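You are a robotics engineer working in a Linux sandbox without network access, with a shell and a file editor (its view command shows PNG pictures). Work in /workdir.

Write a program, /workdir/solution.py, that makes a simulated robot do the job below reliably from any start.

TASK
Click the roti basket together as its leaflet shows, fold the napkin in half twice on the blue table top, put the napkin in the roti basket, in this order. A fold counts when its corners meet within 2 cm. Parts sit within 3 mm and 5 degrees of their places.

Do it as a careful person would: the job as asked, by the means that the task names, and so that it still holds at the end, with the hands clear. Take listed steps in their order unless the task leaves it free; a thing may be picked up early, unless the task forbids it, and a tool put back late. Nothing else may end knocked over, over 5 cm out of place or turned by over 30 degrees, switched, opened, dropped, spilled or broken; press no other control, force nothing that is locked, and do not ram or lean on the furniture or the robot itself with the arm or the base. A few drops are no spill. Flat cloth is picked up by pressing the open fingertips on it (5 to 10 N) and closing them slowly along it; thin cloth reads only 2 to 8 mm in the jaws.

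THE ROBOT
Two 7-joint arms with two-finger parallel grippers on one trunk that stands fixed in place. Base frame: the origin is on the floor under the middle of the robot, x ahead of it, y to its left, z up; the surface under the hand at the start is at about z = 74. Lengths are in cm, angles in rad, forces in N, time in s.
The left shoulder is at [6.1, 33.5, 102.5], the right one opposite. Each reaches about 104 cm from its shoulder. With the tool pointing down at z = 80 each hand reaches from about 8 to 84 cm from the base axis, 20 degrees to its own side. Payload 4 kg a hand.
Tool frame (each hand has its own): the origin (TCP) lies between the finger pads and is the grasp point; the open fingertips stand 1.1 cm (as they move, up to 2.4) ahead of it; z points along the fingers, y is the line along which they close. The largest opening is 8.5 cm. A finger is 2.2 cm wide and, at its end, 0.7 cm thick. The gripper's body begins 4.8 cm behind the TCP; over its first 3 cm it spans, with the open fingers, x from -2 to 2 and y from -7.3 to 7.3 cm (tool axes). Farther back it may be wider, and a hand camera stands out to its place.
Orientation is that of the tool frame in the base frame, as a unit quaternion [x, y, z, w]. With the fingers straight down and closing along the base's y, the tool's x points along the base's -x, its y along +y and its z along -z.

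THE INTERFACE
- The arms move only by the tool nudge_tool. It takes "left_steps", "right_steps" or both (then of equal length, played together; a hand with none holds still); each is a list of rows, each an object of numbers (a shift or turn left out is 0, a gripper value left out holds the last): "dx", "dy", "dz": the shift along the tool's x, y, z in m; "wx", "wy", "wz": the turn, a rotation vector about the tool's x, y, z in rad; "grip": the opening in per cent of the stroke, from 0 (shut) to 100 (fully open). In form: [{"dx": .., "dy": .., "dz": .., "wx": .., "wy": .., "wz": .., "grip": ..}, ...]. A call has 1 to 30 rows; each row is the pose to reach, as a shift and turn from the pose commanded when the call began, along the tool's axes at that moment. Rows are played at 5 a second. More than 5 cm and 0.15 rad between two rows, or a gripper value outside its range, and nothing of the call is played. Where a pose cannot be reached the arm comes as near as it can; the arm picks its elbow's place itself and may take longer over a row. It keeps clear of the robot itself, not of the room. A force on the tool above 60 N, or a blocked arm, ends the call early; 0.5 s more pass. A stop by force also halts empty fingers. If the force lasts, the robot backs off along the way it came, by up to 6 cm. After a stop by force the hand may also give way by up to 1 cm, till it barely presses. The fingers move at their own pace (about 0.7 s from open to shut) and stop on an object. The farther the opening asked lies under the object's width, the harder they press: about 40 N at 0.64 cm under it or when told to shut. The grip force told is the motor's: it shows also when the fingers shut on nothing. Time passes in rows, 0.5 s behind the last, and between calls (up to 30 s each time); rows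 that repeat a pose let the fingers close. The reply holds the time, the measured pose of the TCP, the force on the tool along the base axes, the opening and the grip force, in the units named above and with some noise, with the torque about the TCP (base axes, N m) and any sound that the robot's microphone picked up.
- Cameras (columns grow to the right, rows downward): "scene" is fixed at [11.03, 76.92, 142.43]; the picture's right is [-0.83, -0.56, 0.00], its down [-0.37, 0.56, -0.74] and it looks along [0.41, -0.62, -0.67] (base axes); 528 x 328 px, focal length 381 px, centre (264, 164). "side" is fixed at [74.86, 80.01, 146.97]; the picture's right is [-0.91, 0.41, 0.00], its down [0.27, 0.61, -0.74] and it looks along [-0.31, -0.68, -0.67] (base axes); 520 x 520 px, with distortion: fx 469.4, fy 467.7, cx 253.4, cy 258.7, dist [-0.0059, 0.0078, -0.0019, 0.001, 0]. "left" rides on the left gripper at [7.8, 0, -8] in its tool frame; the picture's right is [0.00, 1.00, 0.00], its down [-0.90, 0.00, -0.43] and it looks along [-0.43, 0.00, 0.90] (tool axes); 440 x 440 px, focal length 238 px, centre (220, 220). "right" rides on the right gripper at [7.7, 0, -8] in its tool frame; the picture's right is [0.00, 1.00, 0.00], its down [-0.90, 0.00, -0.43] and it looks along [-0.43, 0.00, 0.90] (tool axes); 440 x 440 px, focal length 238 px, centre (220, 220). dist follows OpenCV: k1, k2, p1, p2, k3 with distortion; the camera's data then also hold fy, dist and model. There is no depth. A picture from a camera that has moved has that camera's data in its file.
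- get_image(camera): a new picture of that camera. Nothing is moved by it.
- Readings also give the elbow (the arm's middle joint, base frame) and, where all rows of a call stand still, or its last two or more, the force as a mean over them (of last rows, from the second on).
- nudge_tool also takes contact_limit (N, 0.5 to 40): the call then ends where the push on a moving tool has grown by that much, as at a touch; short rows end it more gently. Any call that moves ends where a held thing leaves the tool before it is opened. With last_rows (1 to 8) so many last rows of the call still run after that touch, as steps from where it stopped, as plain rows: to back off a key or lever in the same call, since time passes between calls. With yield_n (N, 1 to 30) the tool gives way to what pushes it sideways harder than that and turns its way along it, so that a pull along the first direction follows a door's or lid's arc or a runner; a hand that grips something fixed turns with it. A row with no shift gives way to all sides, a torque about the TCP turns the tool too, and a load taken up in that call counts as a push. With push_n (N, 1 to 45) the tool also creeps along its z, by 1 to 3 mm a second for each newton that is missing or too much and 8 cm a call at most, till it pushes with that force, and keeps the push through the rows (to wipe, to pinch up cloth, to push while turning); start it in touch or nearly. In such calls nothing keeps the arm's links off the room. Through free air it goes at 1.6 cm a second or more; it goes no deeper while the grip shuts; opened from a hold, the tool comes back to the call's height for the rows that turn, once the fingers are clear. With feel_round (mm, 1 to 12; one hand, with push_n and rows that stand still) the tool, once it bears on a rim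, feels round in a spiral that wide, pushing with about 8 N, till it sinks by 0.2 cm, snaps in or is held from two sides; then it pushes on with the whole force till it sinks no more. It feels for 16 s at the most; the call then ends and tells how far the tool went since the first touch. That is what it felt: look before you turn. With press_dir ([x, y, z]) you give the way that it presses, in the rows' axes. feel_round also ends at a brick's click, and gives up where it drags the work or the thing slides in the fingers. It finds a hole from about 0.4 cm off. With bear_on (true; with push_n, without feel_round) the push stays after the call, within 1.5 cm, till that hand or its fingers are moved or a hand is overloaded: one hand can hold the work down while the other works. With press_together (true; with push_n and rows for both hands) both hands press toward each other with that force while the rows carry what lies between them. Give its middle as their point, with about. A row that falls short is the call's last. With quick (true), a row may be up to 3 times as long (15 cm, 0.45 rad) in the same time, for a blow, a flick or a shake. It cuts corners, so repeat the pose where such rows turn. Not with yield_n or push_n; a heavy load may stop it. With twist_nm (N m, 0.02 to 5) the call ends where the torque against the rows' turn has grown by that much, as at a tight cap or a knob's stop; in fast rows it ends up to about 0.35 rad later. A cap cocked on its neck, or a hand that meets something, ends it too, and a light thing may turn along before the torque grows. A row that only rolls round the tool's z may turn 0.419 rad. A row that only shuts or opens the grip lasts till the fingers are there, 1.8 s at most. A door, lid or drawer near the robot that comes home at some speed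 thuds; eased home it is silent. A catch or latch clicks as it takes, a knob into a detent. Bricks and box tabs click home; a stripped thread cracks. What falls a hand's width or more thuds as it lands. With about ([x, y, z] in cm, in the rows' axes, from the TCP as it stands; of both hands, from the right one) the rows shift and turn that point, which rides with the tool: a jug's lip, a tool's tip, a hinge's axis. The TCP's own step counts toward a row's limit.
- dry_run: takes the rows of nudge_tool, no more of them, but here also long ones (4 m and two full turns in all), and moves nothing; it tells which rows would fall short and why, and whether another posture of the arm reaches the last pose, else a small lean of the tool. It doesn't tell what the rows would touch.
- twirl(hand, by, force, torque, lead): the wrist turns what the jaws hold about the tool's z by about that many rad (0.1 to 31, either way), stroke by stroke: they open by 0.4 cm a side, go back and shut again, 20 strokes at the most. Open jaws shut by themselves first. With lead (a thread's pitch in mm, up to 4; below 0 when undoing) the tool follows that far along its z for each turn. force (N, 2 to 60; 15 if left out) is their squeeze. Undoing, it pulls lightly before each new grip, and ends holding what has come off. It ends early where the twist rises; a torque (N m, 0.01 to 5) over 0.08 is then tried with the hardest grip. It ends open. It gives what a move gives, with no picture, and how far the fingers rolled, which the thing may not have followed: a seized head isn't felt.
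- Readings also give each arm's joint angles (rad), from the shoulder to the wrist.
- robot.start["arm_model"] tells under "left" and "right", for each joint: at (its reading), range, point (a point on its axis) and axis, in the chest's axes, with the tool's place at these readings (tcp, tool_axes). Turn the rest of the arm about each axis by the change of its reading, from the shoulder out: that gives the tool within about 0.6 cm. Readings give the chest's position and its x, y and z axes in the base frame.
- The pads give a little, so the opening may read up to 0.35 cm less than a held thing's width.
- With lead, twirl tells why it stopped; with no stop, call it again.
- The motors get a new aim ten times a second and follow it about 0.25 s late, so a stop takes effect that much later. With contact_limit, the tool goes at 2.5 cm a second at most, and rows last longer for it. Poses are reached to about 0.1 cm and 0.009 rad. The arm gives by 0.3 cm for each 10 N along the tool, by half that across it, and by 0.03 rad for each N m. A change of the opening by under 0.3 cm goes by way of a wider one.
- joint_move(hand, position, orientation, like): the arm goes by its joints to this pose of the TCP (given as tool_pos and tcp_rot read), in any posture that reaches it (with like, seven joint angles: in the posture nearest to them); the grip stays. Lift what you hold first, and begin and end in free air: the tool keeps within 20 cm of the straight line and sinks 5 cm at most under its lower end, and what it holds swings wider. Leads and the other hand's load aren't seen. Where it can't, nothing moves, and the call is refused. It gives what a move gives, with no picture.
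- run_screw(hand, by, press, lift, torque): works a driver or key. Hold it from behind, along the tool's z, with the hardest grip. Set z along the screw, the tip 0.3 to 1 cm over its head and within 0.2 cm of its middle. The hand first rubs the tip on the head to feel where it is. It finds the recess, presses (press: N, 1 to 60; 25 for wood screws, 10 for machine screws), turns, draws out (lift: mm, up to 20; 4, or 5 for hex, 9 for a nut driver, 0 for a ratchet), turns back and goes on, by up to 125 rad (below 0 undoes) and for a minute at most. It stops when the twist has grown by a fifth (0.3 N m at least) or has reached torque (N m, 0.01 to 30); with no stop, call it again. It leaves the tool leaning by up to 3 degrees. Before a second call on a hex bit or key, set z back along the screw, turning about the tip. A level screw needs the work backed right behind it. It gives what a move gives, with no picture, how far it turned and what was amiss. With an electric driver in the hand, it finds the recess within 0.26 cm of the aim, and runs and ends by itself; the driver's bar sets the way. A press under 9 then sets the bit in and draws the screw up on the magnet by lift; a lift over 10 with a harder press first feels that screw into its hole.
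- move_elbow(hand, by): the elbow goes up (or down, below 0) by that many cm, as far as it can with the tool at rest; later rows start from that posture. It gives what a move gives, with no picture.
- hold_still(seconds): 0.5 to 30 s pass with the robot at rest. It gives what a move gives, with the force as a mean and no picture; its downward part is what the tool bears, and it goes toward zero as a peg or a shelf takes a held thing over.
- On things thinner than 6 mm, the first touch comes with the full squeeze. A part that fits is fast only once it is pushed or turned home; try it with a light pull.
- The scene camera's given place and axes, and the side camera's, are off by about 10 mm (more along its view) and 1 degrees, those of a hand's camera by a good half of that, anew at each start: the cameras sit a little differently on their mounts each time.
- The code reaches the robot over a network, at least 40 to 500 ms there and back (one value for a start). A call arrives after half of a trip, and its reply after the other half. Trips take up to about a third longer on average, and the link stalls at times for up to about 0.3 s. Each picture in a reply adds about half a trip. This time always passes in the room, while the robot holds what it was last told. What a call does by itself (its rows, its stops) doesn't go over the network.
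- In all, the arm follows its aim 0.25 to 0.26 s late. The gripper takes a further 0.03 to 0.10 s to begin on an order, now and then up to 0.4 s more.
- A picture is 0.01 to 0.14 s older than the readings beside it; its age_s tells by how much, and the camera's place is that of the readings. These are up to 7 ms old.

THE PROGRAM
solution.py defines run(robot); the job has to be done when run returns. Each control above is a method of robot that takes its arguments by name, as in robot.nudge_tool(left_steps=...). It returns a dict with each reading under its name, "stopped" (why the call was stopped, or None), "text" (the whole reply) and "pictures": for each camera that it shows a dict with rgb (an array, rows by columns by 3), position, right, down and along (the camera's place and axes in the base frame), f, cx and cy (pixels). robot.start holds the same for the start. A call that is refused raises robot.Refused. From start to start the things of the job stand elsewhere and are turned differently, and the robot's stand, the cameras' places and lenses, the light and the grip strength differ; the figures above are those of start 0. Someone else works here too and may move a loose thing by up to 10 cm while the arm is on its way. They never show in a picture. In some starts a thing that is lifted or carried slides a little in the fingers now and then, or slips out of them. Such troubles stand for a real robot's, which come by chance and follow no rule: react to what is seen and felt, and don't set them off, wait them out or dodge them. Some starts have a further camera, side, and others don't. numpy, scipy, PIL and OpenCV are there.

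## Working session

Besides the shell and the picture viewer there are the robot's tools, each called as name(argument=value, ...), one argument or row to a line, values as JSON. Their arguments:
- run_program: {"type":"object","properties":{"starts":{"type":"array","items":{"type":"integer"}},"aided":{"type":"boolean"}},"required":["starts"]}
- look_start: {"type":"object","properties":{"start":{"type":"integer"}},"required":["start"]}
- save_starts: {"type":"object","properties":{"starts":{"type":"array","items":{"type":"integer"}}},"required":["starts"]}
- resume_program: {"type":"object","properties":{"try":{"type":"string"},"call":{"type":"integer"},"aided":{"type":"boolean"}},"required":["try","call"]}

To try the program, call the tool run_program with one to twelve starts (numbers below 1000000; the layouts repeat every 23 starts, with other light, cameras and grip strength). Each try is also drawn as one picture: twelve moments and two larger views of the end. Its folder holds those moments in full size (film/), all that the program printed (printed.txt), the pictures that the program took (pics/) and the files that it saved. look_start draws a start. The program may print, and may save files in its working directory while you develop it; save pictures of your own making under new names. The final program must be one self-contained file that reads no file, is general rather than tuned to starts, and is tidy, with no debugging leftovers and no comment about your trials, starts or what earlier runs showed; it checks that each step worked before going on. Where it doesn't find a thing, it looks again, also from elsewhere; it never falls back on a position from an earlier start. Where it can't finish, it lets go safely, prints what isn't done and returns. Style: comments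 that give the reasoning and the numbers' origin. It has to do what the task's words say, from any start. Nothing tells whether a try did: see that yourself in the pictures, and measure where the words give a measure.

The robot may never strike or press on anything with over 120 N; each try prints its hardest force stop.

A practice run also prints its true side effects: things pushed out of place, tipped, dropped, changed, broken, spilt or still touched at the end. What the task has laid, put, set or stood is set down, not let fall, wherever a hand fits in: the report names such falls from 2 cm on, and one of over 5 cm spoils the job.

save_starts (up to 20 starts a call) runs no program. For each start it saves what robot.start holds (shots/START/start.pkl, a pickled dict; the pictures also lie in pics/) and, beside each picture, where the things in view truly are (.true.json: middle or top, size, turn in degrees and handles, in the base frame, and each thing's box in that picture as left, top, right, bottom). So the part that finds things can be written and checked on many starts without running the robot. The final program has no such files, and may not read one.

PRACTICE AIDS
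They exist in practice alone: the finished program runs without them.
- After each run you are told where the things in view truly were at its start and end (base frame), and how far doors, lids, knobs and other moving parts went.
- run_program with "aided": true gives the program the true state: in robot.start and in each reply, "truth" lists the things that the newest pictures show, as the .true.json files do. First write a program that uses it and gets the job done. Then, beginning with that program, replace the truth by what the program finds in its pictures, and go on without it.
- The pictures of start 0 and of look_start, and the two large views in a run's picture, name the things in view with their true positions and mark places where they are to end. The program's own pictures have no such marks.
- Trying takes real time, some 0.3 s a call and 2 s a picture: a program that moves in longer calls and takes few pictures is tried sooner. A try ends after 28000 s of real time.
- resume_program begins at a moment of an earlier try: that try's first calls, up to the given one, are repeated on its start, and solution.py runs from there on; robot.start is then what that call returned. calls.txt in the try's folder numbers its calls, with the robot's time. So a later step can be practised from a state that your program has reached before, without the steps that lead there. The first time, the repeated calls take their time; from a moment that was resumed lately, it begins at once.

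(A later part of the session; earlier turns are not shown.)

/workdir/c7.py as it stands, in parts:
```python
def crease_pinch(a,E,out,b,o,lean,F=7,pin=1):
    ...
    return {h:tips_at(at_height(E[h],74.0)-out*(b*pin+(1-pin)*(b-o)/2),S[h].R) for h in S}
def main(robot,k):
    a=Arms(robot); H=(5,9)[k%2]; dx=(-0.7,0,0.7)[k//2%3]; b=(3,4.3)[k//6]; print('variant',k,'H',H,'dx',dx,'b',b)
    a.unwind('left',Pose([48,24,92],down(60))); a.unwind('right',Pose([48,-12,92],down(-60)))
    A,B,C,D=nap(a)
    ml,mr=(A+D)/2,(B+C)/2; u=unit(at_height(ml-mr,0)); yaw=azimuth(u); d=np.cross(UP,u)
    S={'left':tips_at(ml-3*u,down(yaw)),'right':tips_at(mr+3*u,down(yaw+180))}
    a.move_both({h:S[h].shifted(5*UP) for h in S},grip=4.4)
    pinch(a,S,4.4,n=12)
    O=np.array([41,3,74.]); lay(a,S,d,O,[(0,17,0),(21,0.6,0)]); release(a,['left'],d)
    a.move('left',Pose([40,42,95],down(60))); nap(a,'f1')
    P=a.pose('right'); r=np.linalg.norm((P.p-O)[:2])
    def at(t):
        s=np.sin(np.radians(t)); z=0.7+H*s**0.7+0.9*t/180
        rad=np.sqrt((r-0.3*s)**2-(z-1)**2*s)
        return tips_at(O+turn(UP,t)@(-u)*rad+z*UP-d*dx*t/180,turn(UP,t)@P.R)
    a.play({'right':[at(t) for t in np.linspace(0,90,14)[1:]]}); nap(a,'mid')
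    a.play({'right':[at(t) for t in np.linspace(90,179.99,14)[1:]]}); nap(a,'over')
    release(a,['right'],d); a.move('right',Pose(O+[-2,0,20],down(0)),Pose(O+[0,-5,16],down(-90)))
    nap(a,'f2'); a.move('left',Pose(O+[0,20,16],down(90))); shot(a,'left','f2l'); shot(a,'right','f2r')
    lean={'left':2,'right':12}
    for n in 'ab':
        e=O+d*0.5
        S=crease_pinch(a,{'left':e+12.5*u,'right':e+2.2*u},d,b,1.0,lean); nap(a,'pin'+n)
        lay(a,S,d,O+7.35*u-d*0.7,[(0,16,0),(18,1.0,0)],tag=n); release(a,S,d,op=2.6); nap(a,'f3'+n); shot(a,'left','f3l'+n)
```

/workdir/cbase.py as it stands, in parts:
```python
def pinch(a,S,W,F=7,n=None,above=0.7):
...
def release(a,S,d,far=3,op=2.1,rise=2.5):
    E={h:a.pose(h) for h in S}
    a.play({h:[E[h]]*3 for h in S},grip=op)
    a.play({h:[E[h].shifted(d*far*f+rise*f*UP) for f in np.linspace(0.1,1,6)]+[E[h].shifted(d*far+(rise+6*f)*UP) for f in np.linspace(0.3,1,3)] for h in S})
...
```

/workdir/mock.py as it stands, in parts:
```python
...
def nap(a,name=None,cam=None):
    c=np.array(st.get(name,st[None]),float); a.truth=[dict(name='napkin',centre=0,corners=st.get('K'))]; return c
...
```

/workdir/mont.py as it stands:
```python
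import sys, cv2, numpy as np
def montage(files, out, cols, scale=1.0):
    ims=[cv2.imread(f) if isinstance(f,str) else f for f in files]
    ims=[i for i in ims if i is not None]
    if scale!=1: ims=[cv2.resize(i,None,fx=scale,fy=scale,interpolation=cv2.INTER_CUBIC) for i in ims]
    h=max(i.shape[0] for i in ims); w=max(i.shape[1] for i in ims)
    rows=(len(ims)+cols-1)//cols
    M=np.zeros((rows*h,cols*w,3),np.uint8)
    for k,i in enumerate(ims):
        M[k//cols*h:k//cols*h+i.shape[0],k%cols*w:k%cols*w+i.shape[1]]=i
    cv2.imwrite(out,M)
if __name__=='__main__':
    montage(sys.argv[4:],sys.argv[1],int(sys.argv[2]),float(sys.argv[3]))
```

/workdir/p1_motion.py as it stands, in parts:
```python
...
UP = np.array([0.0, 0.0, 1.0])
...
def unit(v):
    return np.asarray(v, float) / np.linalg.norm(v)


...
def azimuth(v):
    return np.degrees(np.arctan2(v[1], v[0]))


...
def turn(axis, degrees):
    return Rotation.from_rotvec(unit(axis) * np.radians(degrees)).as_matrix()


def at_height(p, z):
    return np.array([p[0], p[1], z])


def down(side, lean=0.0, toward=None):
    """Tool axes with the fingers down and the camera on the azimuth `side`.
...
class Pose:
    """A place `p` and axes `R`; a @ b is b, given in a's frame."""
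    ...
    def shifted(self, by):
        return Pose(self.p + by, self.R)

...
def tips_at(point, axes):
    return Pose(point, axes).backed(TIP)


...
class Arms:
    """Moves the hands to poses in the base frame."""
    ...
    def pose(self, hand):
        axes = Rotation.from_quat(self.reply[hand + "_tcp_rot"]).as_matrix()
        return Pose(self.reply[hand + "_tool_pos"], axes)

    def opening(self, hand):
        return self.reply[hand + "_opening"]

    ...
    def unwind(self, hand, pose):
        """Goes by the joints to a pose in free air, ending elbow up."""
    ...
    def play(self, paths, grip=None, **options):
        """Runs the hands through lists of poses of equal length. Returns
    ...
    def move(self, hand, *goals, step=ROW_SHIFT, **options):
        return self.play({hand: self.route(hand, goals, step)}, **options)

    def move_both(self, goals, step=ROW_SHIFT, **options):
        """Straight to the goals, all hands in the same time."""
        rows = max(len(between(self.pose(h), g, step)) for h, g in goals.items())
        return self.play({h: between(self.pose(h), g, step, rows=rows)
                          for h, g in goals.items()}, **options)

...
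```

run_program(
  starts=[5,28,51,74,97,120,143,166,189,212,235,258],
  aided=true,
)

```text
start 5: the program ran to its end; ended at 137 s after 57 calls; force stops 0; side effects: none; picture: runs/023_start5/film.png
truly, at the start (base frame, cm): roti basket middle [50.5, -26.1, 76.2], turned -97.0 degrees; steam grid middle [44.1, 32.6, 74.8], turned -93.0 degrees; steam grid middle [46.0, 51.4, 74.8], turned 115.0 degrees; basket handle middle [63.0, 43.8, 77.2], turned -90.0 degrees; rim trim middle [33.7, -25.5, 74.6], turned -94.0 degrees; basket handle middle [63.0, 36.8, 77.2], turned -90.0 degrees; rim trim middle [73.1, -18.4, 74.6], turned 63.0 degrees; napkin middle [52.6, 7.2, 74.0], its own corners [[36.2, 22.2, 74.1], [37.6, -8.0, 74.1], [68.0, -7.3, 74.2], [66.6, 23.0, 74.1]], 100% lying open; blue table top top [65.0, 3.3, 74.0], turned -90.0 degrees; roti basket top [50.5, -26.1, 75.2], turned -97.0 degrees; roti basket leaflet middle [83.1, 13.9, 87.3], turned -92.0 degrees
truly, at the end (base frame, cm): roti basket middle [50.5, -26.1, 76.2], turned -97.0 degrees; steam grid middle [44.1, 32.6, 74.8], turned -93.0 degrees; steam grid middle [46.0, 51.4, 74.8], turned 115.0 degrees; basket handle middle [63.0, 43.8, 77.2], turned -90.0 degrees; rim trim middle [33.7, -25.5, 74.6], turned -94.0 degrees; basket handle middle [63.0, 36.8, 77.2], turned -90.0 degrees; rim trim middle [73.1, -18.4, 74.6], turned 63.0 degrees; napkin middle [43.7, 9.2, 75.3], its own corners [[53.1, 6.4, 74.1], [50.1, 16.0, 74.2], [50.2, 19.0, 74.1], [51.0, 10.4, 74.3]], 25% lying open; blue table top top [65.0, 3.3, 74.0], turned -90.0 degrees; roti basket top [50.5, -26.1, 75.2], turned -97.0 degrees; roti basket leaflet middle [83.1, 13.9, 87.3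], turned -92.0 degrees

start 28: the program ran to its end; ended at 140 s after 57 calls; force stops 0; side effects: none; picture: runs/023_start28/film.png
truly, at the start (base frame, cm): roti basket middle [50.5, -26.1, 76.2], turned -97.0 degrees; steam grid middle [44.1, 32.6, 74.8], turned -93.0 degrees; steam grid middle [46.0, 51.4, 74.8], turned 115.0 degrees; basket handle middle [63.0, 43.8, 77.2], turned -90.0 degrees; rim trim middle [33.7, -25.5, 74.6], turned -94.0 degrees; basket handle middle [63.0, 36.8, 77.2], turned -90.0 degrees; rim trim middle [73.1, -18.4, 74.6], turned 63.0 degrees; napkin middle [52.6, 7.2, 74.0], its own corners [[36.2, 22.2, 74.1], [37.6, -8.0, 74.1], [68.0, -7.3, 74.2], [66.6, 23.0, 74.1]], 100% lying open; blue table top top [65.0, 3.3, 74.0], turned -90.0 degrees; roti basket top [50.5, -26.1, 75.2], turned -97.0 degrees
truly, at the end (base frame, cm): roti basket middle [50.5, -26.1, 76.2], turned -97.0 degrees; steam grid middle [44.1, 32.6, 74.8], turned -93.0 degrees; steam grid middle [46.0, 51.4, 74.8], turned 115.0 degrees; basket handle middle [63.0, 43.8, 77.2], turned -90.0 degrees; rim trim middle [33.7, -25.5, 74.6], turned -94.0 degrees; basket handle middle [63.0, 36.8, 77.2], turned -90.0 degrees; rim trim middle [73.1, -18.4, 74.6], turned 63.0 degrees; napkin middle [47.5, 8.9, 75.0], its own corners [[55.6, 7.3, 74.1], [49.7, 19.8, 74.3], [50.3, 21.3, 74.1], [49.9, 7.7, 74.1]], 34% lying open; blue table top top [65.0, 3.3, 74.0], turned -90.0 degrees; roti basket top [50.5, -26.1, 75.2], turned -97.0 degrees; roti basket leaflet middle [83.1, 13.9, 87.3], turned -92.0 degrees

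start 51: the program ran to its end; ended at 130 s after 57 calls; force stops 0; side effects: none; picture: runs/023_start51/film.png
truly, at the start (base frame, cm): roti basket middle [50.4, -26.1, 76.2], turned -97.0 degrees; steam grid middle [44.1, 32.6, 74.8], turned -93.0 degrees; steam grid middle [46.0, 51.3, 74.8], turned 115.0 degrees; basket handle middle [63.0, 43.7, 77.2], turned -90.0 degrees; rim trim middle [33.7, -25.5, 74.6], turned -94.0 degrees; basket handle middle [63.0, 36.8, 77.2], turned -90.0 degrees; rim trim middle [73.1, -18.4, 74.6], turned 63.0 degrees; napkin middle [52.6, 7.2, 74.0], its own corners [[36.3, 22.2, 74.1], [37.6, -8.1, 74.1], [68.0, -7.3, 74.2], [66.6, 22.9, 74.1]], 100% lying open; blue table top top [65.0, 3.3, 74.0], turned -90.0 degrees; roti basket top [50.4, -26.1, 75.2], turned -97.0 degrees; roti basket leaflet middle [83.1, 13.9, 87.3], turned -92.0 degrees
truly, at the end (base frame, cm): roti basket middle [50.4, -26.1, 76.2], turned -97.0 degrees; steam grid middle [44.1, 32.6, 74.8], turned -93.0 degrees; steam grid middle [46.0, 51.3, 74.8], turned 115.0 degrees; basket handle middle [63.0, 43.7, 77.2], turned -90.0 degrees; rim trim middle [33.7, -25.5, 74.6], turned -94.0 degrees; basket handle middle [63.0, 36.8, 77.2], turned -90.0 degrees; rim trim middle [73.1, -18.4, 74.6], turned 63.0 degrees; napkin middle [44.6, 11.0, 74.6], its own corners [[51.0, 18.6, 74.1], [50.1, 18.8, 74.4], [49.7, 20.1, 74.1], [51.3, 18.1, 74.2]], 26% lying open; blue table top top [65.0, 3.3, 74.0], turned -90.0 degrees; roti basket top [50.4, -26.1, 75.2], turned -97.0 degrees; roti basket leaflet middle [83.1, 13.9, 87.3], turned -92.0 degrees

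start 74: the program ran to its end; ended at 136 s after 57 calls; force stops 0; side effects: none; picture: runs/023_start74/film.png
truly, at the start (base frame, cm): roti basket middle [50.5, -26.1, 76.2], turned -97.0 degrees; steam grid middle [44.1, 32.6, 74.8], turned -93.0 degrees; steam grid middle [46.0, 51.4, 74.8], turned 115.0 degrees; basket handle middle [63.0, 43.8, 77.2], turned -90.0 degrees; rim trim middle [33.7, -25.5, 74.6], turned -94.0 degrees; basket handle middle [63.0, 36.8, 77.2], turned -90.0 degrees; rim trim middle [73.1, -18.4, 74.6], turned 63.0 degrees; napkin middle [52.6, 7.2, 74.0], its own corners [[36.2, 22.2, 74.1], [37.6, -8.0, 74.1], [68.0, -7.3, 74.2], [66.6, 23.0, 74.1]], 100% lying open; blue table top top [65.0, 3.3, 74.0], turned -90.0 degrees; roti basket top [50.5, -26.1, 75.2], turned -97.0 degrees; roti basket leaflet middle [83.1, 13.9, 87.3], turned -92.0 degrees
truly, at the end (base frame, cm): roti basket middle [50.5, -26.1, 76.2], turned -97.0 degrees; steam grid middle [44.1, 32.6, 74.8], turned -93.0 degrees; steam grid middle [46.0, 51.4, 74.8], turned 115.0 degrees; basket handle middle [63.0, 43.8, 77.2], turned -90.0 degrees; rim trim middle [33.7, -25.5, 74.6], turned -94.0 degrees; basket handle middle [63.0, 36.8, 77.2], turned -90.0 degrees; rim trim middle [73.1, -18.4, 74.6], turned 63.0 degrees; napkin middle [45.4, 9.3, 74.7], its own corners [[56.1, 10.0, 74.1], [51.7, 16.7, 74.3], [51.7, 18.0, 74.1], [54.3, 12.4, 74.3]], 28% lying open; blue table top top [65.0, 3.3, 74.0], turned -90.0 degrees; roti basket top [50.5, -26.1, 75.2], turned -97.0 degrees; roti basket leaflet middle [83.1, 13.9, 87.3], turned -92.0 degrees

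start 97: the program ran to its end; ended at 138 s after 57 calls; force stops 0; side effects: none; picture: runs/023_start97/film.png
truly, at the start (base frame, cm): roti basket middle [50.5, -26.1, 76.2], turned -97.0 degrees; steam grid middle [44.1, 32.6, 74.8], turned -93.0 degrees; steam grid middle [46.0, 51.4, 74.8], turned 115.0 degrees; basket handle middle [63.0, 43.8, 77.2], turned -90.0 degrees; rim trim middle [33.7, -25.5, 74.6], turned -94.0 degrees; basket handle middle [63.0, 36.8, 77.2], turned -90.0 degrees; rim trim middle [73.1, -18.4, 74.6], turned 63.0 degrees; napkin middle [52.6, 7.2, 74.0], its own corners [[36.2, 22.2, 74.1], [37.6, -8.0, 74.1], [68.0, -7.3, 74.2], [66.6, 23.0, 74.1]], 100% lying open; blue table top top [65.0, 3.3, 74.0], turned -90.0 degrees; roti basket top [50.5, -26.1, 75.2], turned -97.0 degrees; roti basket leaflet middle [83.1, 13.9, 87.3], turned -92.0 degrees
truly, at the end (base frame, cm): roti basket middle [50.5, -26.1, 76.2], turned -97.0 degrees; steam grid middle [44.1, 32.6, 74.8], turned -93.0 degrees; steam grid middle [46.0, 51.4, 74.8], turned 115.0 degrees; basket handle middle [63.0, 43.8, 77.2], turned -90.0 degrees; rim trim middle [33.7, -25.5, 74.6], turned -94.0 degrees; basket handle middle [63.0, 36.8, 77.2], turned -90.0 degrees; rim trim middle [73.1, -18.4, 74.6], turned 63.0 degrees; napkin middle [45.6, 9.6, 74.8], its own corners [[57.1, 7.8, 74.1], [51.8, 16.9, 74.2], [50.1, 20.3, 74.1], [55.6, 12.2, 74.1]], 31% lying open; blue table top top [65.0, 3.3, 74.0], turned -90.0 degrees; roti basket top [50.5, -26.1, 75.2], turned -97.0 degrees; roti basket leaflet middle [83.1, 13.9, 87.3], turned -92.0 degrees

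start 120: the program ran to its end; ended at 140 s after 57 calls; force stops 0; side effects: none; picture: runs/023_start120/film.png
truly, at the start (base frame, cm): roti basket middle [50.5, -26.1, 76.2], turned -97.0 degrees; steam grid middle [44.1, 32.6, 74.8], turned -93.0 degrees; steam grid middle [46.0, 51.4, 74.8], turned 115.0 degrees; basket handle middle [63.0, 43.8, 77.2], turned -90.0 degrees; rim trim middle [33.7, -25.5, 74.6], turned -94.0 degrees; basket handle middle [63.0, 36.8, 77.2], turned -90.0 degrees; rim trim middle [73.1, -18.4, 74.6], turned 63.0 degrees; napkin middle [52.6, 7.2, 74.0], its own corners [[36.2, 22.2, 74.1], [37.6, -8.0, 74.1], [68.0, -7.3, 74.2], [66.6, 23.0, 74.1]], 100% lying open; blue table top top [65.0, 3.3, 74.0], turned -90.0 degrees; roti basket top [50.5, -26.1, 75.2], turned -97.0 degrees; roti basket leaflet middle [83.1, 13.9, 87.3], turned -92.0 degrees
truly, at the end (base frame, cm): roti basket middle [50.5, -26.1, 76.2], turned -97.0 degrees; steam grid middle [44.1, 32.6, 74.8], turned -93.0 degrees; steam grid middle [46.0, 51.4, 74.8], turned 115.0 degrees; basket handle middle [63.0, 43.8, 77.2], turned -90.0 degrees; rim trim middle [33.7, -25.5, 74.6], turned -94.0 degrees; basket handle middle [63.0, 36.8, 77.2], turned -90.0 degrees; rim trim middle [73.1, -18.4, 74.6], turned 63.0 degrees; napkin middle [46.4, 9.6, 74.9], its own corners [[58.1, 8.1, 74.6], [51.8, 16.6, 74.1], [49.9, 20.4, 74.1], [55.8, 14.3, 74.1]], 32% lying open; blue table top top [65.0, 3.3, 74.0], turned -90.0 degrees; roti basket leaflet middle [83.1, 13.9, 87.3], turned -92.0 degrees

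start 143: the program ran to its end; ended at 135 s after 57 calls; force stops 0; side effects: none; picture: runs/023_start143/film.png
truly, at the start (base frame, cm): roti basket middle [50.5, -26.1, 76.2], turned -97.0 degrees; steam grid middle [44.1, 32.6, 74.8], turned -93.0 degrees; steam grid middle [46.0, 51.4, 74.8], turned 115.0 degrees; basket handle middle [63.0, 43.8, 77.2], turned -90.0 degrees; rim trim middle [33.7, -25.5, 74.6], turned -94.0 degrees; basket handle middle [63.0, 36.8, 77.2], turned -90.0 degrees; rim trim middle [73.1, -18.4, 74.6], turned 63.0 degrees; napkin middle [52.6, 7.2, 74.0], its own corners [[36.2, 22.2, 74.1], [37.6, -8.0, 74.1], [68.0, -7.3, 74.2], [66.6, 23.0, 74.1]], 100% lying open; blue table top top [65.0, 3.3, 74.0], turned -90.0 degrees; roti basket top [50.5, -26.1, 75.2], turned -97.0 degrees; roti basket leaflet middle [83.1, 13.9, 87.3], turned -92.0 degrees
truly, at the end (base frame, cm): roti basket middle [50.5, -26.1, 76.2], turned -97.0 degrees; steam grid middle [44.1, 32.6, 74.8], turned -93.0 degrees; steam grid middle [46.0, 51.4, 74.8], turned 115.0 degrees; basket handle middle [63.0, 43.8, 77.2], turned -90.0 degrees; rim trim middle [33.7, -25.5, 74.6], turned -94.0 degrees; basket handle middle [63.0, 36.8, 77.2], turned -90.0 degrees; rim trim middle [73.1, -18.4, 74.6], turned 63.0 degrees; napkin middle [43.0, 10.7, 74.8], its own corners [[51.4, 17.0, 74.1], [48.7, 17.4, 74.4], [47.7, 19.8, 74.1], [51.2, 15.8, 74.2]], 24% lying open; blue table top top [65.0, 3.3, 74.0], turned -90.0 degrees; roti basket top [50.5, -26.1, 75.2], turned -97.0 degrees; roti basket leaflet middle [83.1, 13.9, 87.3], turned -92.0 degrees

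start 166: the program ran to its end; ended at 155 s after 57 calls; force stops 0; side effects: none; picture: runs/023_start166/film.png
truly, at the start (base frame, cm): roti basket middle [50.4, -26.1, 76.2], turned -97.0 degrees; steam grid middle [44.1, 32.6, 74.8], turned -93.0 degrees; steam grid middle [46.0, 51.3, 74.8], turned 115.0 degrees; basket handle middle [63.0, 43.7, 77.2], turned -90.0 degrees; rim trim middle [33.7, -25.5, 74.6], turned -94.0 degrees; basket handle middle [63.0, 36.8, 77.2], turned -90.0 degrees; rim trim middle [73.1, -18.4, 74.6], turned 63.0 degrees; napkin middle [52.6, 7.2, 74.0], its own corners [[36.3, 22.2, 74.1], [37.6, -8.1, 74.1], [68.0, -7.3, 74.2], [66.6, 22.9, 74.1]], 100% lying open; blue table top top [65.0, 3.3, 74.0], turned -90.0 degrees; roti basket top [50.4, -26.1, 75.2], turned -97.0 degrees; roti basket leaflet middle [83.1, 13.9, 87.3], turned -92.0 degrees
truly, at the end (base frame, cm): roti basket middle [50.4, -26.1, 76.2], turned -97.0 degrees; steam grid middle [44.1, 32.6, 74.8], turned -93.0 degrees; steam grid middle [46.0, 51.3, 74.8], turned 115.0 degrees; basket handle middle [63.0, 43.7, 77.2], turned -90.0 degrees; rim trim middle [33.7, -25.5, 74.6], turned -94.0 degrees; basket handle middle [63.0, 36.8, 77.2], turned -90.0 degrees; rim trim middle [73.1, -18.4, 74.6], turned 63.0 degrees; napkin middle [43.7, 11.1, 74.9], its own corners [[55.6, 11.8, 74.1], [44.9, 20.4, 74.1], [47.0, 14.8, 74.2], [48.6, 19.6, 74.1]], 26% lying open; blue table top top [65.0, 3.3, 74.0], turned -90.0 degrees; roti basket top [50.4, -26.1, 75.2], turned -97.0 degrees; roti basket leaflet middle [83.1, 13.9, 87.3], turned -92.0 degrees

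start 189: the program ran to its end; ended at 155 s after 57 calls; force stops 0; side effects: none; picture: runs/023_start189/film.png
truly, at the start (base frame, cm): roti basket middle [50.4, -26.1, 76.2], turned -97.0 degrees; steam grid middle [44.1, 32.6, 74.8], turned -93.0 degrees; steam grid middle [46.0, 51.3, 74.8], turned 115.0 degrees; basket handle middle [63.0, 43.7, 77.2], turned -90.0 degrees; rim trim middle [33.7, -25.5, 74.6], turned -94.0 degrees; basket handle middle [63.0, 36.8, 77.2], turned -90.0 degrees; rim trim middle [73.1, -18.4, 74.6], turned 63.0 degrees; napkin middle [52.6, 7.2, 74.0], its own corners [[36.3, 22.2, 74.1], [37.6, -8.1, 74.1], [68.0, -7.3, 74.2], [66.6, 22.9, 74.1]], 100% lying open; blue table top top [65.0, 3.3, 74.0], turned -90.0 degrees; roti basket top [50.4, -26.1, 75.2], turned -97.0 degrees
truly, at the end (base frame, cm): roti basket middle [50.4, -26.1, 76.2], turned -97.0 degrees; steam grid middle [44.1, 32.6, 74.8], turned -93.0 degrees; steam grid middle [46.0, 51.3, 74.8], turned 115.0 degrees; basket handle middle [63.0, 43.7, 77.2], turned -90.0 degrees; rim trim middle [33.7, -25.5, 74.6], turned -94.0 degrees; basket handle middle [63.0, 36.8, 77.2], turned -90.0 degrees; rim trim middle [73.1, -18.4, 74.6], turned 63.0 degrees; napkin middle [43.4, 9.4, 74.8], its own corners [[54.5, 10.3, 74.1], [48.4, 17.1, 74.2], [49.2, 17.9, 74.1], [51.6, 14.0, 74.2]], 27% lying open; blue table top top [65.0, 3.3, 74.0], turned -90.0 degrees; roti basket top [50.4, -26.1, 75.2], turned -97.0 degrees; roti basket leaflet middle [83.1, 13.9, 87.3], turned -92.0 degrees

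start 212: the program ran to its end; ended at 150 s after 57 calls; force stops 0; side effects: roti cloth is still touched; picture: runs/023_start212/film.png
truly, at the start (base frame, cm): roti basket middle [50.5, -26.1, 76.2], turned -97.0 degrees; steam grid middle [44.1, 32.6, 74.8], turned -93.0 degrees; steam grid middle [46.0, 51.4, 74.8], turned 115.0 degrees; basket handle middle [63.0, 43.8, 77.2], turned -90.0 degrees; rim trim middle [33.7, -25.5, 74.6], turned -94.0 degrees; basket handle middle [63.0, 36.8, 77.2], turned -90.0 degrees; rim trim middle [73.1, -18.4, 74.6], turned 63.0 degrees; napkin middle [52.6, 7.2, 74.0], its own corners [[36.2, 22.2, 74.1], [37.6, -8.0, 74.1], [68.0, -7.3, 74.2], [66.6, 23.0, 74.1]], 100% lying open; blue table top top [65.0, 3.3, 74.0], turned -90.0 degrees; roti basket top [50.5, -26.1, 75.2], turned -97.0 degrees; roti basket leaflet middle [83.1, 13.9, 87.3], turned -92.0 degrees
truly, at the end (base frame, cm): roti basket middle [50.5, -26.1, 76.2], turned -97.0 degrees; steam grid middle [44.1, 32.6, 74.8], turned -93.0 degrees; steam grid middle [46.0, 51.4, 74.8], turned 115.0 degrees; basket handle middle [63.0, 43.8, 77.2], turned -90.0 degrees; rim trim middle [33.7, -25.5, 74.6], turned -94.0 degrees; basket handle middle [63.0, 36.8, 77.2], turned -90.0 degrees; rim trim middle [73.1, -18.4, 74.6], turned 63.0 degrees; napkin middle [40.2, 7.2, 77.8], its own corners [[49.0, 2.7, 74.1], [46.5, 11.2, 74.2], [44.9, 13.7, 74.1], [46.9, 11.0, 74.1]], 19% lying open; blue table top top [65.0, 3.3, 74.0], turned -90.0 degrees; roti basket top [50.5, -26.1, 75.2], turned -97.0 degrees; roti basket leaflet middle [83.1, 13.9, 87.3], turned -92.0 degrees

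start 235: the program ran to its end; ended at 128 s after 57 calls; force stops 0; side effects: none; picture: runs/023_start235/film.png
truly, at the start (base frame, cm): roti basket middle [50.5, -26.1, 76.2], turned -97.0 degrees; steam grid middle [44.1, 32.6, 74.8], turned -93.0 degrees; steam grid middle [46.0, 51.4, 74.8], turned 115.0 degrees; basket handle middle [63.0, 43.8, 77.2], turned -90.0 degrees; rim trim middle [33.7, -25.5, 74.6], turned -94.0 degrees; basket handle middle [63.0, 36.8, 77.2], turned -90.0 degrees; rim trim middle [73.1, -18.4, 74.6], turned 63.0 degrees; napkin middle [52.6, 7.2, 74.0], its own corners [[36.2, 22.2, 74.1], [37.6, -8.0, 74.1], [68.0, -7.3, 74.2], [66.6, 23.0, 74.1]], 100% lying open; blue table top top [65.0, 3.3, 74.0], turned -90.0 degrees; roti basket top [50.5, -26.1, 75.2], turned -97.0 degrees
truly, at the end (base frame, cm): roti basket middle [50.5, -26.1, 76.2], turned -97.0 degrees; steam grid middle [44.1, 32.6, 74.8], turned -93.0 degrees; steam grid middle [46.0, 51.4, 74.8], turned 115.0 degrees; basket handle middle [63.0, 43.8, 77.2], turned -90.0 degrees; rim trim middle [33.7, -25.5, 74.6], turned -94.0 degrees; basket handle middle [63.0, 36.8, 77.2], turned -90.0 degrees; rim trim middle [73.1, -18.4, 74.6], turned 63.0 degrees; napkin middle [43.8, 10.3, 74.7], its own corners [[54.9, 13.2, 74.1], [48.2, 18.0, 74.3], [46.8, 20.6, 74.1], [50.2, 17.1, 74.1]], 28% lying open; blue table top top [65.0, 3.3, 74.0], turned -90.0 degrees; roti basket top [50.5, -26.1, 75.2], turned -97.0 degrees; roti basket leaflet middle [83.1, 13.9, 87.3], turned -92.0 degrees

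start 258: the program ran to its end; ended at 132 s after 57 calls; force stops 0; side effects: none; picture: runs/023_start258/film.png
truly, at the start (base frame, cm): roti basket middle [50.5, -26.1, 76.2], turned -97.0 degrees; steam grid middle [44.1, 32.6, 74.8], turned -93.0 degrees; steam grid middle [46.0, 51.4, 74.8], turned 115.0 degrees; basket handle middle [63.0, 43.8, 77.2], turned -90.0 degrees; rim trim middle [33.7, -25.5, 74.6], turned -94.0 degrees; basket handle middle [63.0, 36.8, 77.2], turned -90.0 degrees; rim trim middle [73.1, -18.4, 74.6], turned 63.0 degrees; napkin middle [52.6, 7.2, 74.0], its own corners [[36.2, 22.2, 74.1], [37.6, -8.0, 74.1], [68.0, -7.3, 74.2], [66.6, 23.0, 74.1]], 100% lying open; blue table top top [65.0, 3.3, 74.0], turned -90.0 degrees; roti basket top [50.5, -26.1, 75.2], turned -97.0 degrees; roti basket leaflet middle [83.1, 13.9, 87.3], turned -92.0 degrees
truly, at the end (base frame, cm): roti basket middle [50.5, -26.1, 76.2], turned -97.0 degrees; steam grid middle [44.1, 32.6, 74.8], turned -93.0 degrees; steam grid middle [46.0, 51.4, 74.8], turned 115.0 degrees; basket handle middle [63.0, 43.8, 77.2], turned -90.0 degrees; rim trim middle [33.7, -25.5, 74.6], turned -94.0 degrees; basket handle middle [63.0, 36.8, 77.2], turned -90.0 degrees; rim trim middle [73.1, -18.4, 74.6], turned 63.0 degrees; napkin middle [43.8, 10.7, 74.8], its own corners [[51.3, 17.4, 74.1], [49.9, 17.6, 74.5], [50.0, 19.0, 74.1], [49.9, 17.5, 74.2]], 24% lying open; blue table top top [65.0, 3.3, 74.0], turned -90.0 degrees; roti basket top [50.5, -26.1, 75.2], turned -97.0 degrees; roti basket leaflet middle [83.1, 13.9, 87.3], turned -92.0 degrees
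```

```bash
cd /workdir && python cl.py 023 | sed 's/| f1 [^|]*| mid [^|]*| over [^|]*//' | cut -c1-520; r=runs/023_start28; for n in f1 mid over f2 pina hanga laida f3a; do python - <<E
import cv2
i=cv2.imread('$r/$n.png')[60:330,200:470]; cv2.imwrite('v/t_$n.png',i)
E
done; python mont.py v/a.png 4 1.4 v/t_f1.png v/t_mid.png v/t_over.png v/t_f2.png v/t_pina.png v/t_hanga.png v/t_laida.png v/t_f3a.png
```

```text
 0 H 5 dx -0.7 b 3 | f2 **2.4** x(0.6 0.0 -1.4) y(0.4 0.2 1.8) top 77.0 | pina (0.6 0.4 0.3 0.6) | hanga z(0.0 5.5 5.2 0.0) 12.2 | laida 11.9 | f3a **12.0** x(1.2 -1.2 -1.7) y(-0.7 8.2 10.9) top 78.0 | pinb (0.9 0.6 0.6 1.0) | hangb z(0.0 4.5 4.2 1.3) 12.2 | laidb 13.8 | f3b **12.9** x(2.1 -0.9 -0.8) y(-4.0 5.6 8.6) top 78.6 0.24 0.86 0.27 0.47
 1 H 9 dx -0.7 b 3 | f2 **1.7** x(1.7 1.0 0.6) y(-0.4 -0.5 -0.2) top 76.7 | pina (0.7 0.5 0.9 0.7) | hanga z(0.0 6.6 5.2 0.0) 11.7 | laida 8.7 | f3a **9.0** x(4.1 1.9 2.8) y(1.1 8.8 6.9) top 77.4 | pinb (0.4 0.1 0.3 0.4) | hangb z(0.0 7.8 6.0 0.0) 16.5 | laidb 15.6 | f3b **15.0** x(5.7 -0.2 0.4) y(-0.4 12.1 13.6) top 77.4 0.24 0.48 0.91 0.37
 2 H 5 dx 0 b 3 | f2 **2.3** x(0.6 0.5 -1.0) y(0.5 -0.2 1.5) top 76.5 | pina (0.5 0.9 0.8 0.6) | hanga z(1.0 1.0 2.0 0.0) 3.0 | laida 2.5 | f3a **2.9** x(-1.7 0.4 -1.4) y(1.8 -0.2 1.8) top 76.9 | pinb (1.5 0.1 1.5 1.4) | hangb z(0.0 2.2 2.3 0.7) 2.7 | laidb 2.6 | f3b **2.6** x(-0.3 -1.2 -1.6) y(0.5 0.7 2.0) top 76.4 0.42 0.64 0.68 0.76
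 3 H 9 dx 0 b 3 | f2 **1.9** x(0.2 0.8 -0.2) y(0.4 -1.1 0.5) top 76.7 | pina (1.4 0.8 1.4 1.4) | hanga z(0.0 3.5 3.4 2.2) 7.0 | laida 6.1 | f3a **6.0** x(0.0 -1.4 -1.9) y(-1.9 2.2 3.8) top 77.5 | pinb (0.5 0.3 0.3 0.5) | hangb z(0.0 5.3 4.6 1.8) 9.4 | laidb 8.7 | f3b **9.1** x(1.8 -2.6 -2.6) y(-2.4 4.3 5.6) top 77.9 0.2 0.3 0.47 0.28
 4 H 5 dx 0.7 b 3 | f2 **2.3** x(0.5 1.2 -0.2) y(0.5 -0.8 1.0) top 77.1 | pina (0.4 0.4 0.4 0.4) | hanga z(0.0 4.7 6.9 1.9) 10.8 | laida 8.5 | f3a **8.6** x(1.0 -1.3 -3.3) y(-2.4 2.2 5.0) top 77.0 | pinb (0.4 0.5 0.8 0.3) | hangb z(0.0 6.1 8.0 0.7) 14.5 | laidb 14.5 | f3b **14.3** x(1.5 -3.8 -5.5) y(-4.4 4.7 8.1) top 77.3 0.19 0.3 0.36 0.45
 5 H 9 dx 0.7 b 3 | f2 **9.2** x(0.5 -3.0 0.5) y(0.3 -8.2 -1.4) top 76.9 | pina (0.2 0.1 0.1 0.3) | hanga z(0.0 3.6 3.5 0.9) 7.4 | laida 7.5 | f3a **7.6** x(1.8 -0.5 -1.6) y(-3.8 1.0 3.0) top 76.7 | pinb (2.2 1.3 1.5 0.6) | hangb z(0.0 6.0 7.4 1.4) 13.0 | laidb 15.0 | f3b **14.8** x(2.3 -4.0 -5.9) y(-6.2 2.3 6.1) top 76.9 0.19 0.33 0.25 0.43
 6 H 5 dx -0.7 b 4.3 | f2 **2.4** x(0.6 -0.2 -1.5) y(0.3 0.1 1.5) top 77.2 | pina (0.5 0.4 0.6 0.4) | hanga z(0.0 1.8 2.9 0.0) 3.7 | laida 4.2 | f3a **4.0** x(0.0 -1.2 -2.8) y(1.1 1.0 2.9) top 77.4 | pinb (1.5 0.6 0.9 1.2) | hangb z(0.0 3.9 4.4 0.2) 6.0 | laidb 5.8 | f3b **5.3** x(0.2 -2.5 -3.5) y(1.2 1.6 4.0) top 78.1 0.48 0.35 0.79 0.68
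 7 H 9 dx -0.7 b 4.3 | f2 **7.7** x(0.5 -2.0 -2.1) y(0.4 -6.9 -6.6) top 76.9 | pina (0.6 0.7 1.2 0.7) | hanga z(0.0 7.3 7.4 4.6) 8.5 | laida 5.4 | f3a **6.1** x(2.1 -2.6 -1.9) y(-3.4 0.5 -5.2) top 77.5 | pinb (1.4 1.4 1.2 1.6) | hangb z(0.0 10.0 9.6 6.4) 13.5 | laidb 12.7 | f3b **13.7** x(7.0 -3.7 -1.6) y(-7.8 0.8 -4.8) top 77.4 0.78 0.39 0.55 0.76
 8 H 5 dx 0 b 4.3 | f2 **1.6** x(0.6 0.4 -0.5) y(0.3 -0.3 1.0) top 77.0 | pina (0.3 0.5 0.4 0.3) | hanga z(0.0 5.4 4.8 3.0) 7.4 | laida 7.1 | f3a **6.9** x(3.0 -1.9 -1.7) y(-2.4 1.7 2.6) top 76.4 | pinb (0.3 0.5 0.3 0.2) | hangb z(0.0 6.3 5.7 3.6) 9.3 | laidb 9.8 | f3b **9.3** x(2.9 -3.2 -2.4) y(-3.7 3.1 3.9) top 77.6 1.07 0.66 0.54 0.73
 9 H 9 dx 0 b 4.3 | f2 **1.4** x(0.9 0.8 -0.1) y(0.3 0.0 -0.6) top 76.5 | pina (0.9 1.1 1.8 0.9) | hanga z(0.0 6.4 7.2 4.9) 9.6 | laida 10.5 | f3a **10.2** x(5.2 -0.9 -3.1) y(-4.9 0.5 1.0) top 77.3 | pinb (0.2 1.6 1.5 0.7) | hangb z(0.0 6.8 8.5 6.0) 11.5 | laidb 12.0 | f3b **11.7** x(2.1 -0.4 -2.0) y(-8.3 0.2 2.7) top 85.2 0.45 0.74 0.62 0.43
 10 H 5 dx 0.7 b 4.3 | f2 **2.4** x(0.5 1.4 -0.1) y(0.4 -0.9 0.9) top 76.5 | pina (0.7 0.5 0.4 0.7) | hanga z(0.0 5.9 8.0 5.5) 10.5 | laida 9.9 | f3a **9.5** x(5.3 0.5 -2.2) y(-3.8 -0.2 2.1) top 76.8 | pinb (1.6 0.4 0.7 1.6) | hangb z(0.0 6.4 8.0 4.1) 11.1 | laidb 11.1 | f3b **11.0** x(4.7 -2.0 -3.4) y(-3.9 0.9 3.5) top 77.5 0.34 0.62 0.46 0.43
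 11 H 9 dx 0.7 b 4.3 | f2 **1.8** x(0.6 1.5 1.1) y(0.3 -0.9 -0.5) top 77.2 | pina (0.4 0.4 0.8 0.8) | hanga z(0.0 3.4 2.9 2.9) 5.3 | laida 3.5 | f3a **3.4** x(2.0 0.3 0.2) y(-1.7 0.3 1.2) top 77.1 | pinb (0.9 1.1 0.8 0.9) | hangb z(0.0 2.3 1.6 1.5) 2.7 | laidb 2.3 | f3b **2.1** x(1.4 0.0 0.1) y(-0.1 0.1 1.5) top 76.9 1.12 0.37 0.9 0.48
```

View /workdir/v/a.png

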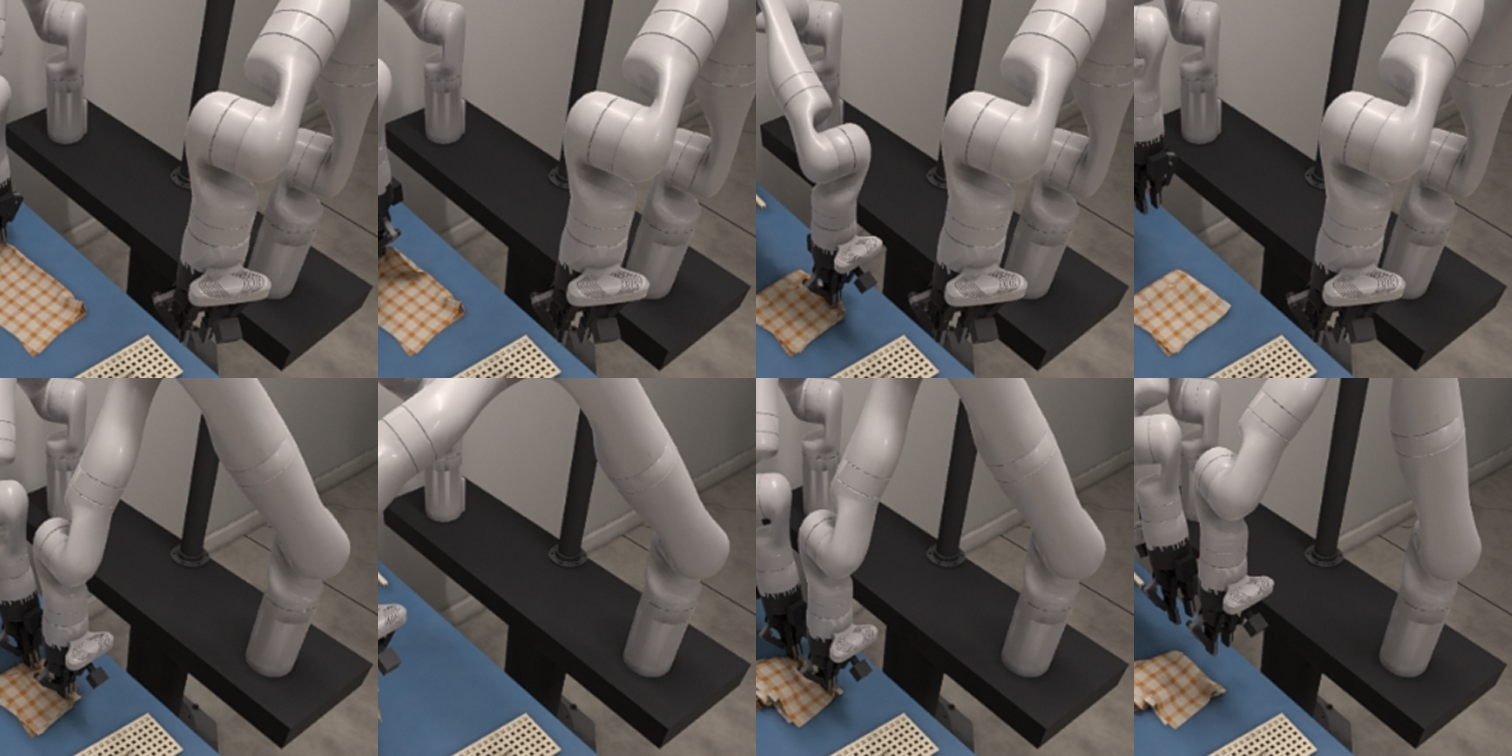

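```bash
cd /workdir
python - <<E
import cv2
from mont import montage
L=[]
for s in (51,120,212):
  for n in ('mid','over'):
    L.append(cv2.resize(cv2.imread(f'runs/023_start{s}/{n}.png')[160:360,90:290],(400,400),interpolation=cv2.INTER_CUBIC))
  for n in ('f2l','f2r'): L.append(cv2.imread(f'runs/023_start{s}/{n}.png')[20:420,20:420])
montage(L,'v/a.png',4,0.9)
E
for s in 51 120 212; do grep -E '^(f1|mid|over|f2) ' runs/023_start$s/log.txt | cut -c1-100; done
```

```text
f1 [[53.7, 19.0, 74.1], [54.9, -11.2, 74.1], [55.2, -11.6, 74.2], [53.2, 18.6, 74.2]] 76.3 0.52 d [ 
mid [[53.7, 19.0, 74.1], [57.4, -6.5, 74.2], [59.2, -4.0, 74.1], [53.2, 18.6, 74.2]] 81.8 0.38 d [ 0
over [[53.6, 19.1, 74.1], [53.5, 18.4, 74.4], [52.0, 20.1, 74.1], [53.0, 18.7, 74.2]] 77.6 0.27 d [0
f2 [[53.6, 19.1, 74.1], [53.5, 18.4, 74.4], [52.0, 20.1, 74.1], [53.0, 18.6, 74.2]] 76.5 0.28 d [0.7
f1 [[53.8, 19.1, 74.1], [54.9, -11.1, 74.1], [55.4, -11.4, 74.3], [53.2, 18.7, 74.2]] 76.2 0.52 d [ 
mid [[53.7, 19.0, 74.1], [52.0, -5.7, 74.2], [56.7, 7.9, 74.8], [53.2, 18.6, 74.2]] 85.6 0.34 d [ 0.
over [[53.6, 19.0, 74.1], [50.0, 10.6, 74.3], [53.6, 17.4, 74.3], [53.1, 18.7, 74.2]] 77.1 0.26 d [0
f2 [[53.6, 19.0, 74.1], [50.1, 10.5, 74.3], [53.6, 17.3, 74.3], [53.1, 18.7, 74.2]] 76.9 0.27 d [0.5
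f1 [[53.8, 19.0, 74.1], [54.9, -11.2, 74.1], [55.3, -11.6, 74.3], [53.3, 18.6, 74.2]] 76.3 0.52 d [ 
mid [[53.7, 18.8, 74.1], [51.3, -6.4, 74.8], [54.0, -3.8, 74.6], [53.2, 18.4, 74.2]] 85.5 0.34 d [ 0
over [[53.4, 19.0, 74.1], [53.2, 18.9, 74.4], [52.4, 18.1, 74.3], [52.5, 18.7, 74.2]] 77.2 0.26 d [0
f2 [[53.4, 19.0, 74.1], [53.3, 18.7, 74.4], [52.4, 18.1, 74.3], [52.5, 18.7, 74.2]] 76.5 0.27 d [0.9
```

View /workdir/v/a.png

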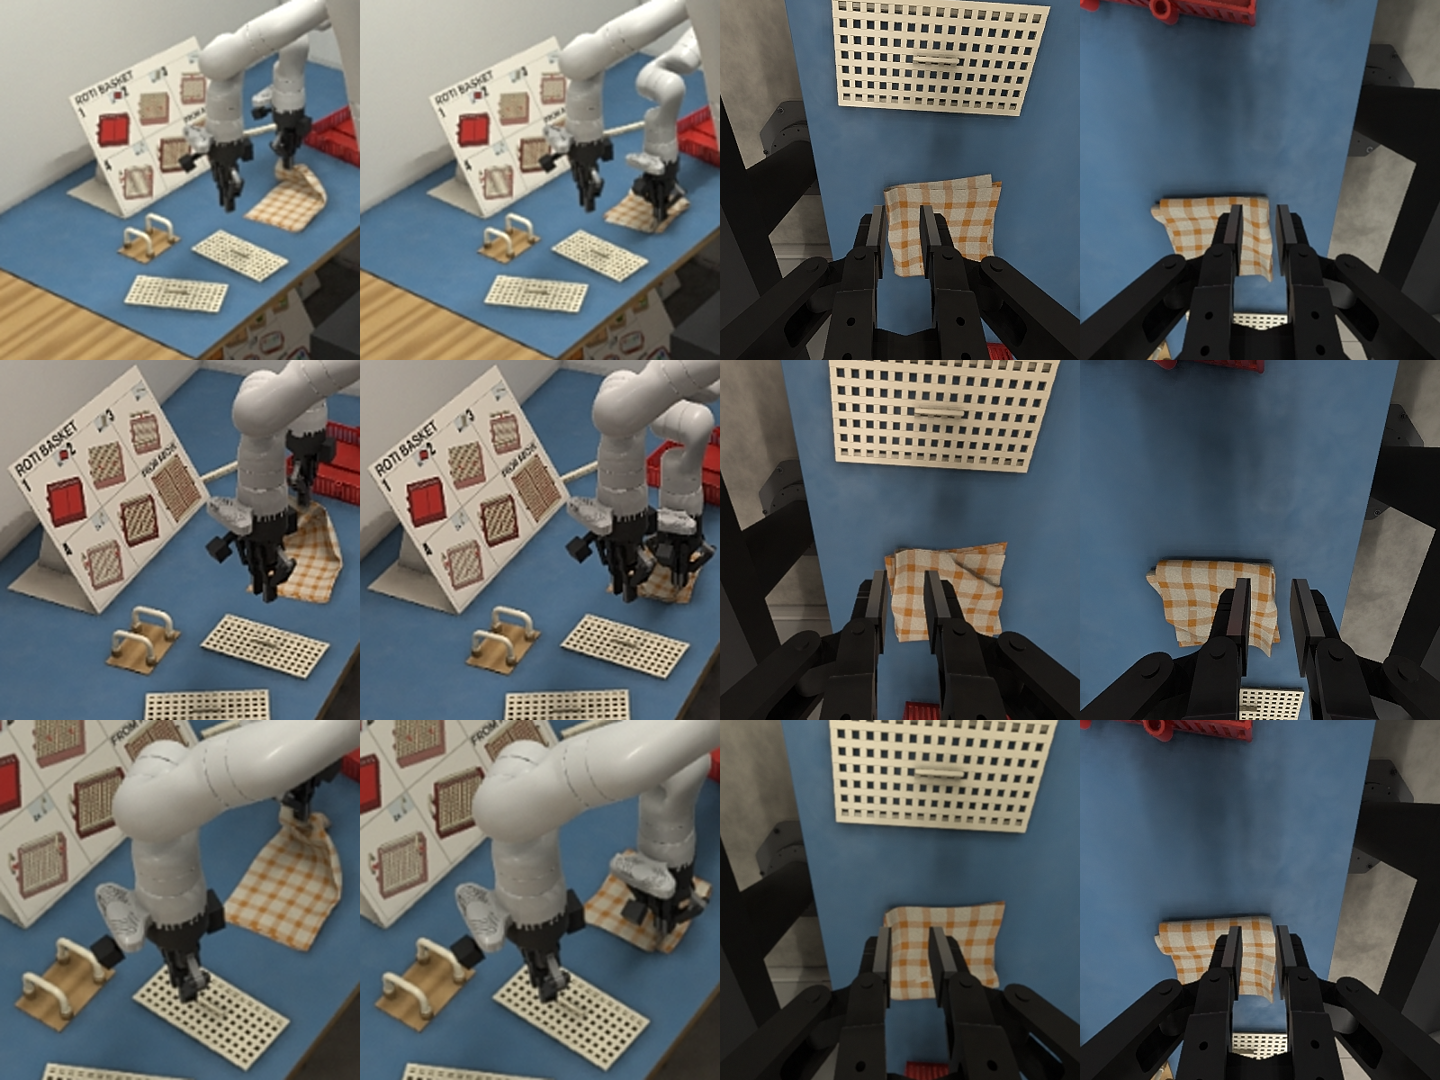

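```bash
cd /workdir && python - <<'E'
s=open('c7.py').read()
open('cbase.py','a').write(s[:s.index('def main')])
E
cat > c8.py <<'E'
def main(robot,k):
    a=Arms(robot); rng=np.random.default_rng(100+k)
    a.unwind('left',Pose([48,24,92],down(60))); a.unwind('right',Pose([48,-12,92],down(-60)))
    A,B,C,D=nap(a)
    ml,mr=(A+D)/2,(B+C)/2; u=unit(at_height(ml-mr,0)); yaw=azimuth(u); d=np.cross(UP,u)
    S={'left':tips_at(ml-3*u,down(yaw)),'right':tips_at(mr+3*u,down(yaw+180))}
    a.move_both({h:S[h].shifted(5*UP) for h in S},grip=4.4)
    pinch(a,S,4.4,n=12)
    O=np.array([41,3,74.]); S={h:p.shifted(at_height(O-(ml+mr)/2,0)) for h,p in S.items()}
    for rep in range(6):
        H=rng.uniform(2.5,8); p=rng.choice([0.7,1,1.4]); sl=rng.uniform(0,2.5); lead=rng.uniform(-35,35)
        if rep==0: a.move_both({h:a.pose(h).shifted(8*UP) for h in S},step=1.5)
        a.move_both({h:S[h].shifted(17*UP-d*(21 if rep==0 else 8)) for h in S},step=1.6)
        if rep: a.move_both({h:S[h].shifted(17*UP-d*21) for h in S},step=1.6)
        a.move_both({h:S[h].shifted(0.6*UP) for h in S},step=1.1); release(a,['left'],d)
        a.move('left',Pose([42,38,90],down(80))); c1=nap(a,f'f1_{rep}')
        P=S['right']; r=np.linalg.norm((P.p-O)[:2])
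        def at(t,H=H,p=p,sl=sl,lead=lead):
            s=np.sin(np.pi*(t/180)**p); z=0.7+H*s**0.7+0.9*t/180; s=np.sin(np.radians(t))
            rad=np.sqrt(r**2-(z-1)**2*min(1,3*s))-sl*s
            return tips_at(O+turn(UP,t)@(-u)*rad+z*UP-d*0.3*t/180,turn(UP,t+lead*s)@P.R)
        a.play({'right':[at(t) for t in np.linspace(0,179.99,38)[1:]]}); c2=nap(a,f'f2_{rep}')
        print('RES',k,rep,H,p,sl,lead,a.opening('right'),*c1.ravel(),*c2.ravel())
        if rep==5: break
        a.play({'right':[at(t,6,1,0.3,0) for t in np.linspace(179.99,0,26)[1:]]})
        a.move('left',Pose(O+12*u+10*UP,down(yaw)),grip=3.6)
        crease_pinch(a,{'left':O+r*u+2.2*d},d,2.5,1.1,{'left':0})
    release(a,['right'],d)
E
cat p1_motion.py dev.py cbase.py c8.py > solution.py
python mock.py 5 7 "{None:[[36.2,22.2,74],[37.6,-8,74],[68,-7.3,74],[66.6,23,74]]}" | cut -c1-100
```

```text
RES 7 0 6.066947556701418 1.4 1.2568434547981164 16.434871975818027 8.54 36.2 22.2 74.0 37.6 -8.0 74
RES 7 1 5.201453036508431 1.0 0.1913324030026578 -5.9077612840275755 8.54 36.2 22.2 74.0 37.6 -8.0 7
RES 7 2 7.942674550437025 1.4 2.041444353191276 -18.945291726343672 8.54 36.2 22.2 74.0 37.6 -8.0 74
RES 7 3 3.715403459149137 0.7 0.10380287058004867 -27.491578776651952 8.54 36.2 22.2 74.0 37.6 -8.0 
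RES 7 4 6.423374837927774 0.7 0.6999577776344917 -12.96089598836324 8.54 36.2 22.2 74.0 37.6 -8.0 74
RES 7 5 3.0533258003548323 1.4 2.3006818670609492 -14.747008912005285 8.54 36.2 22.2 74.0 37.6 -8.0 
```

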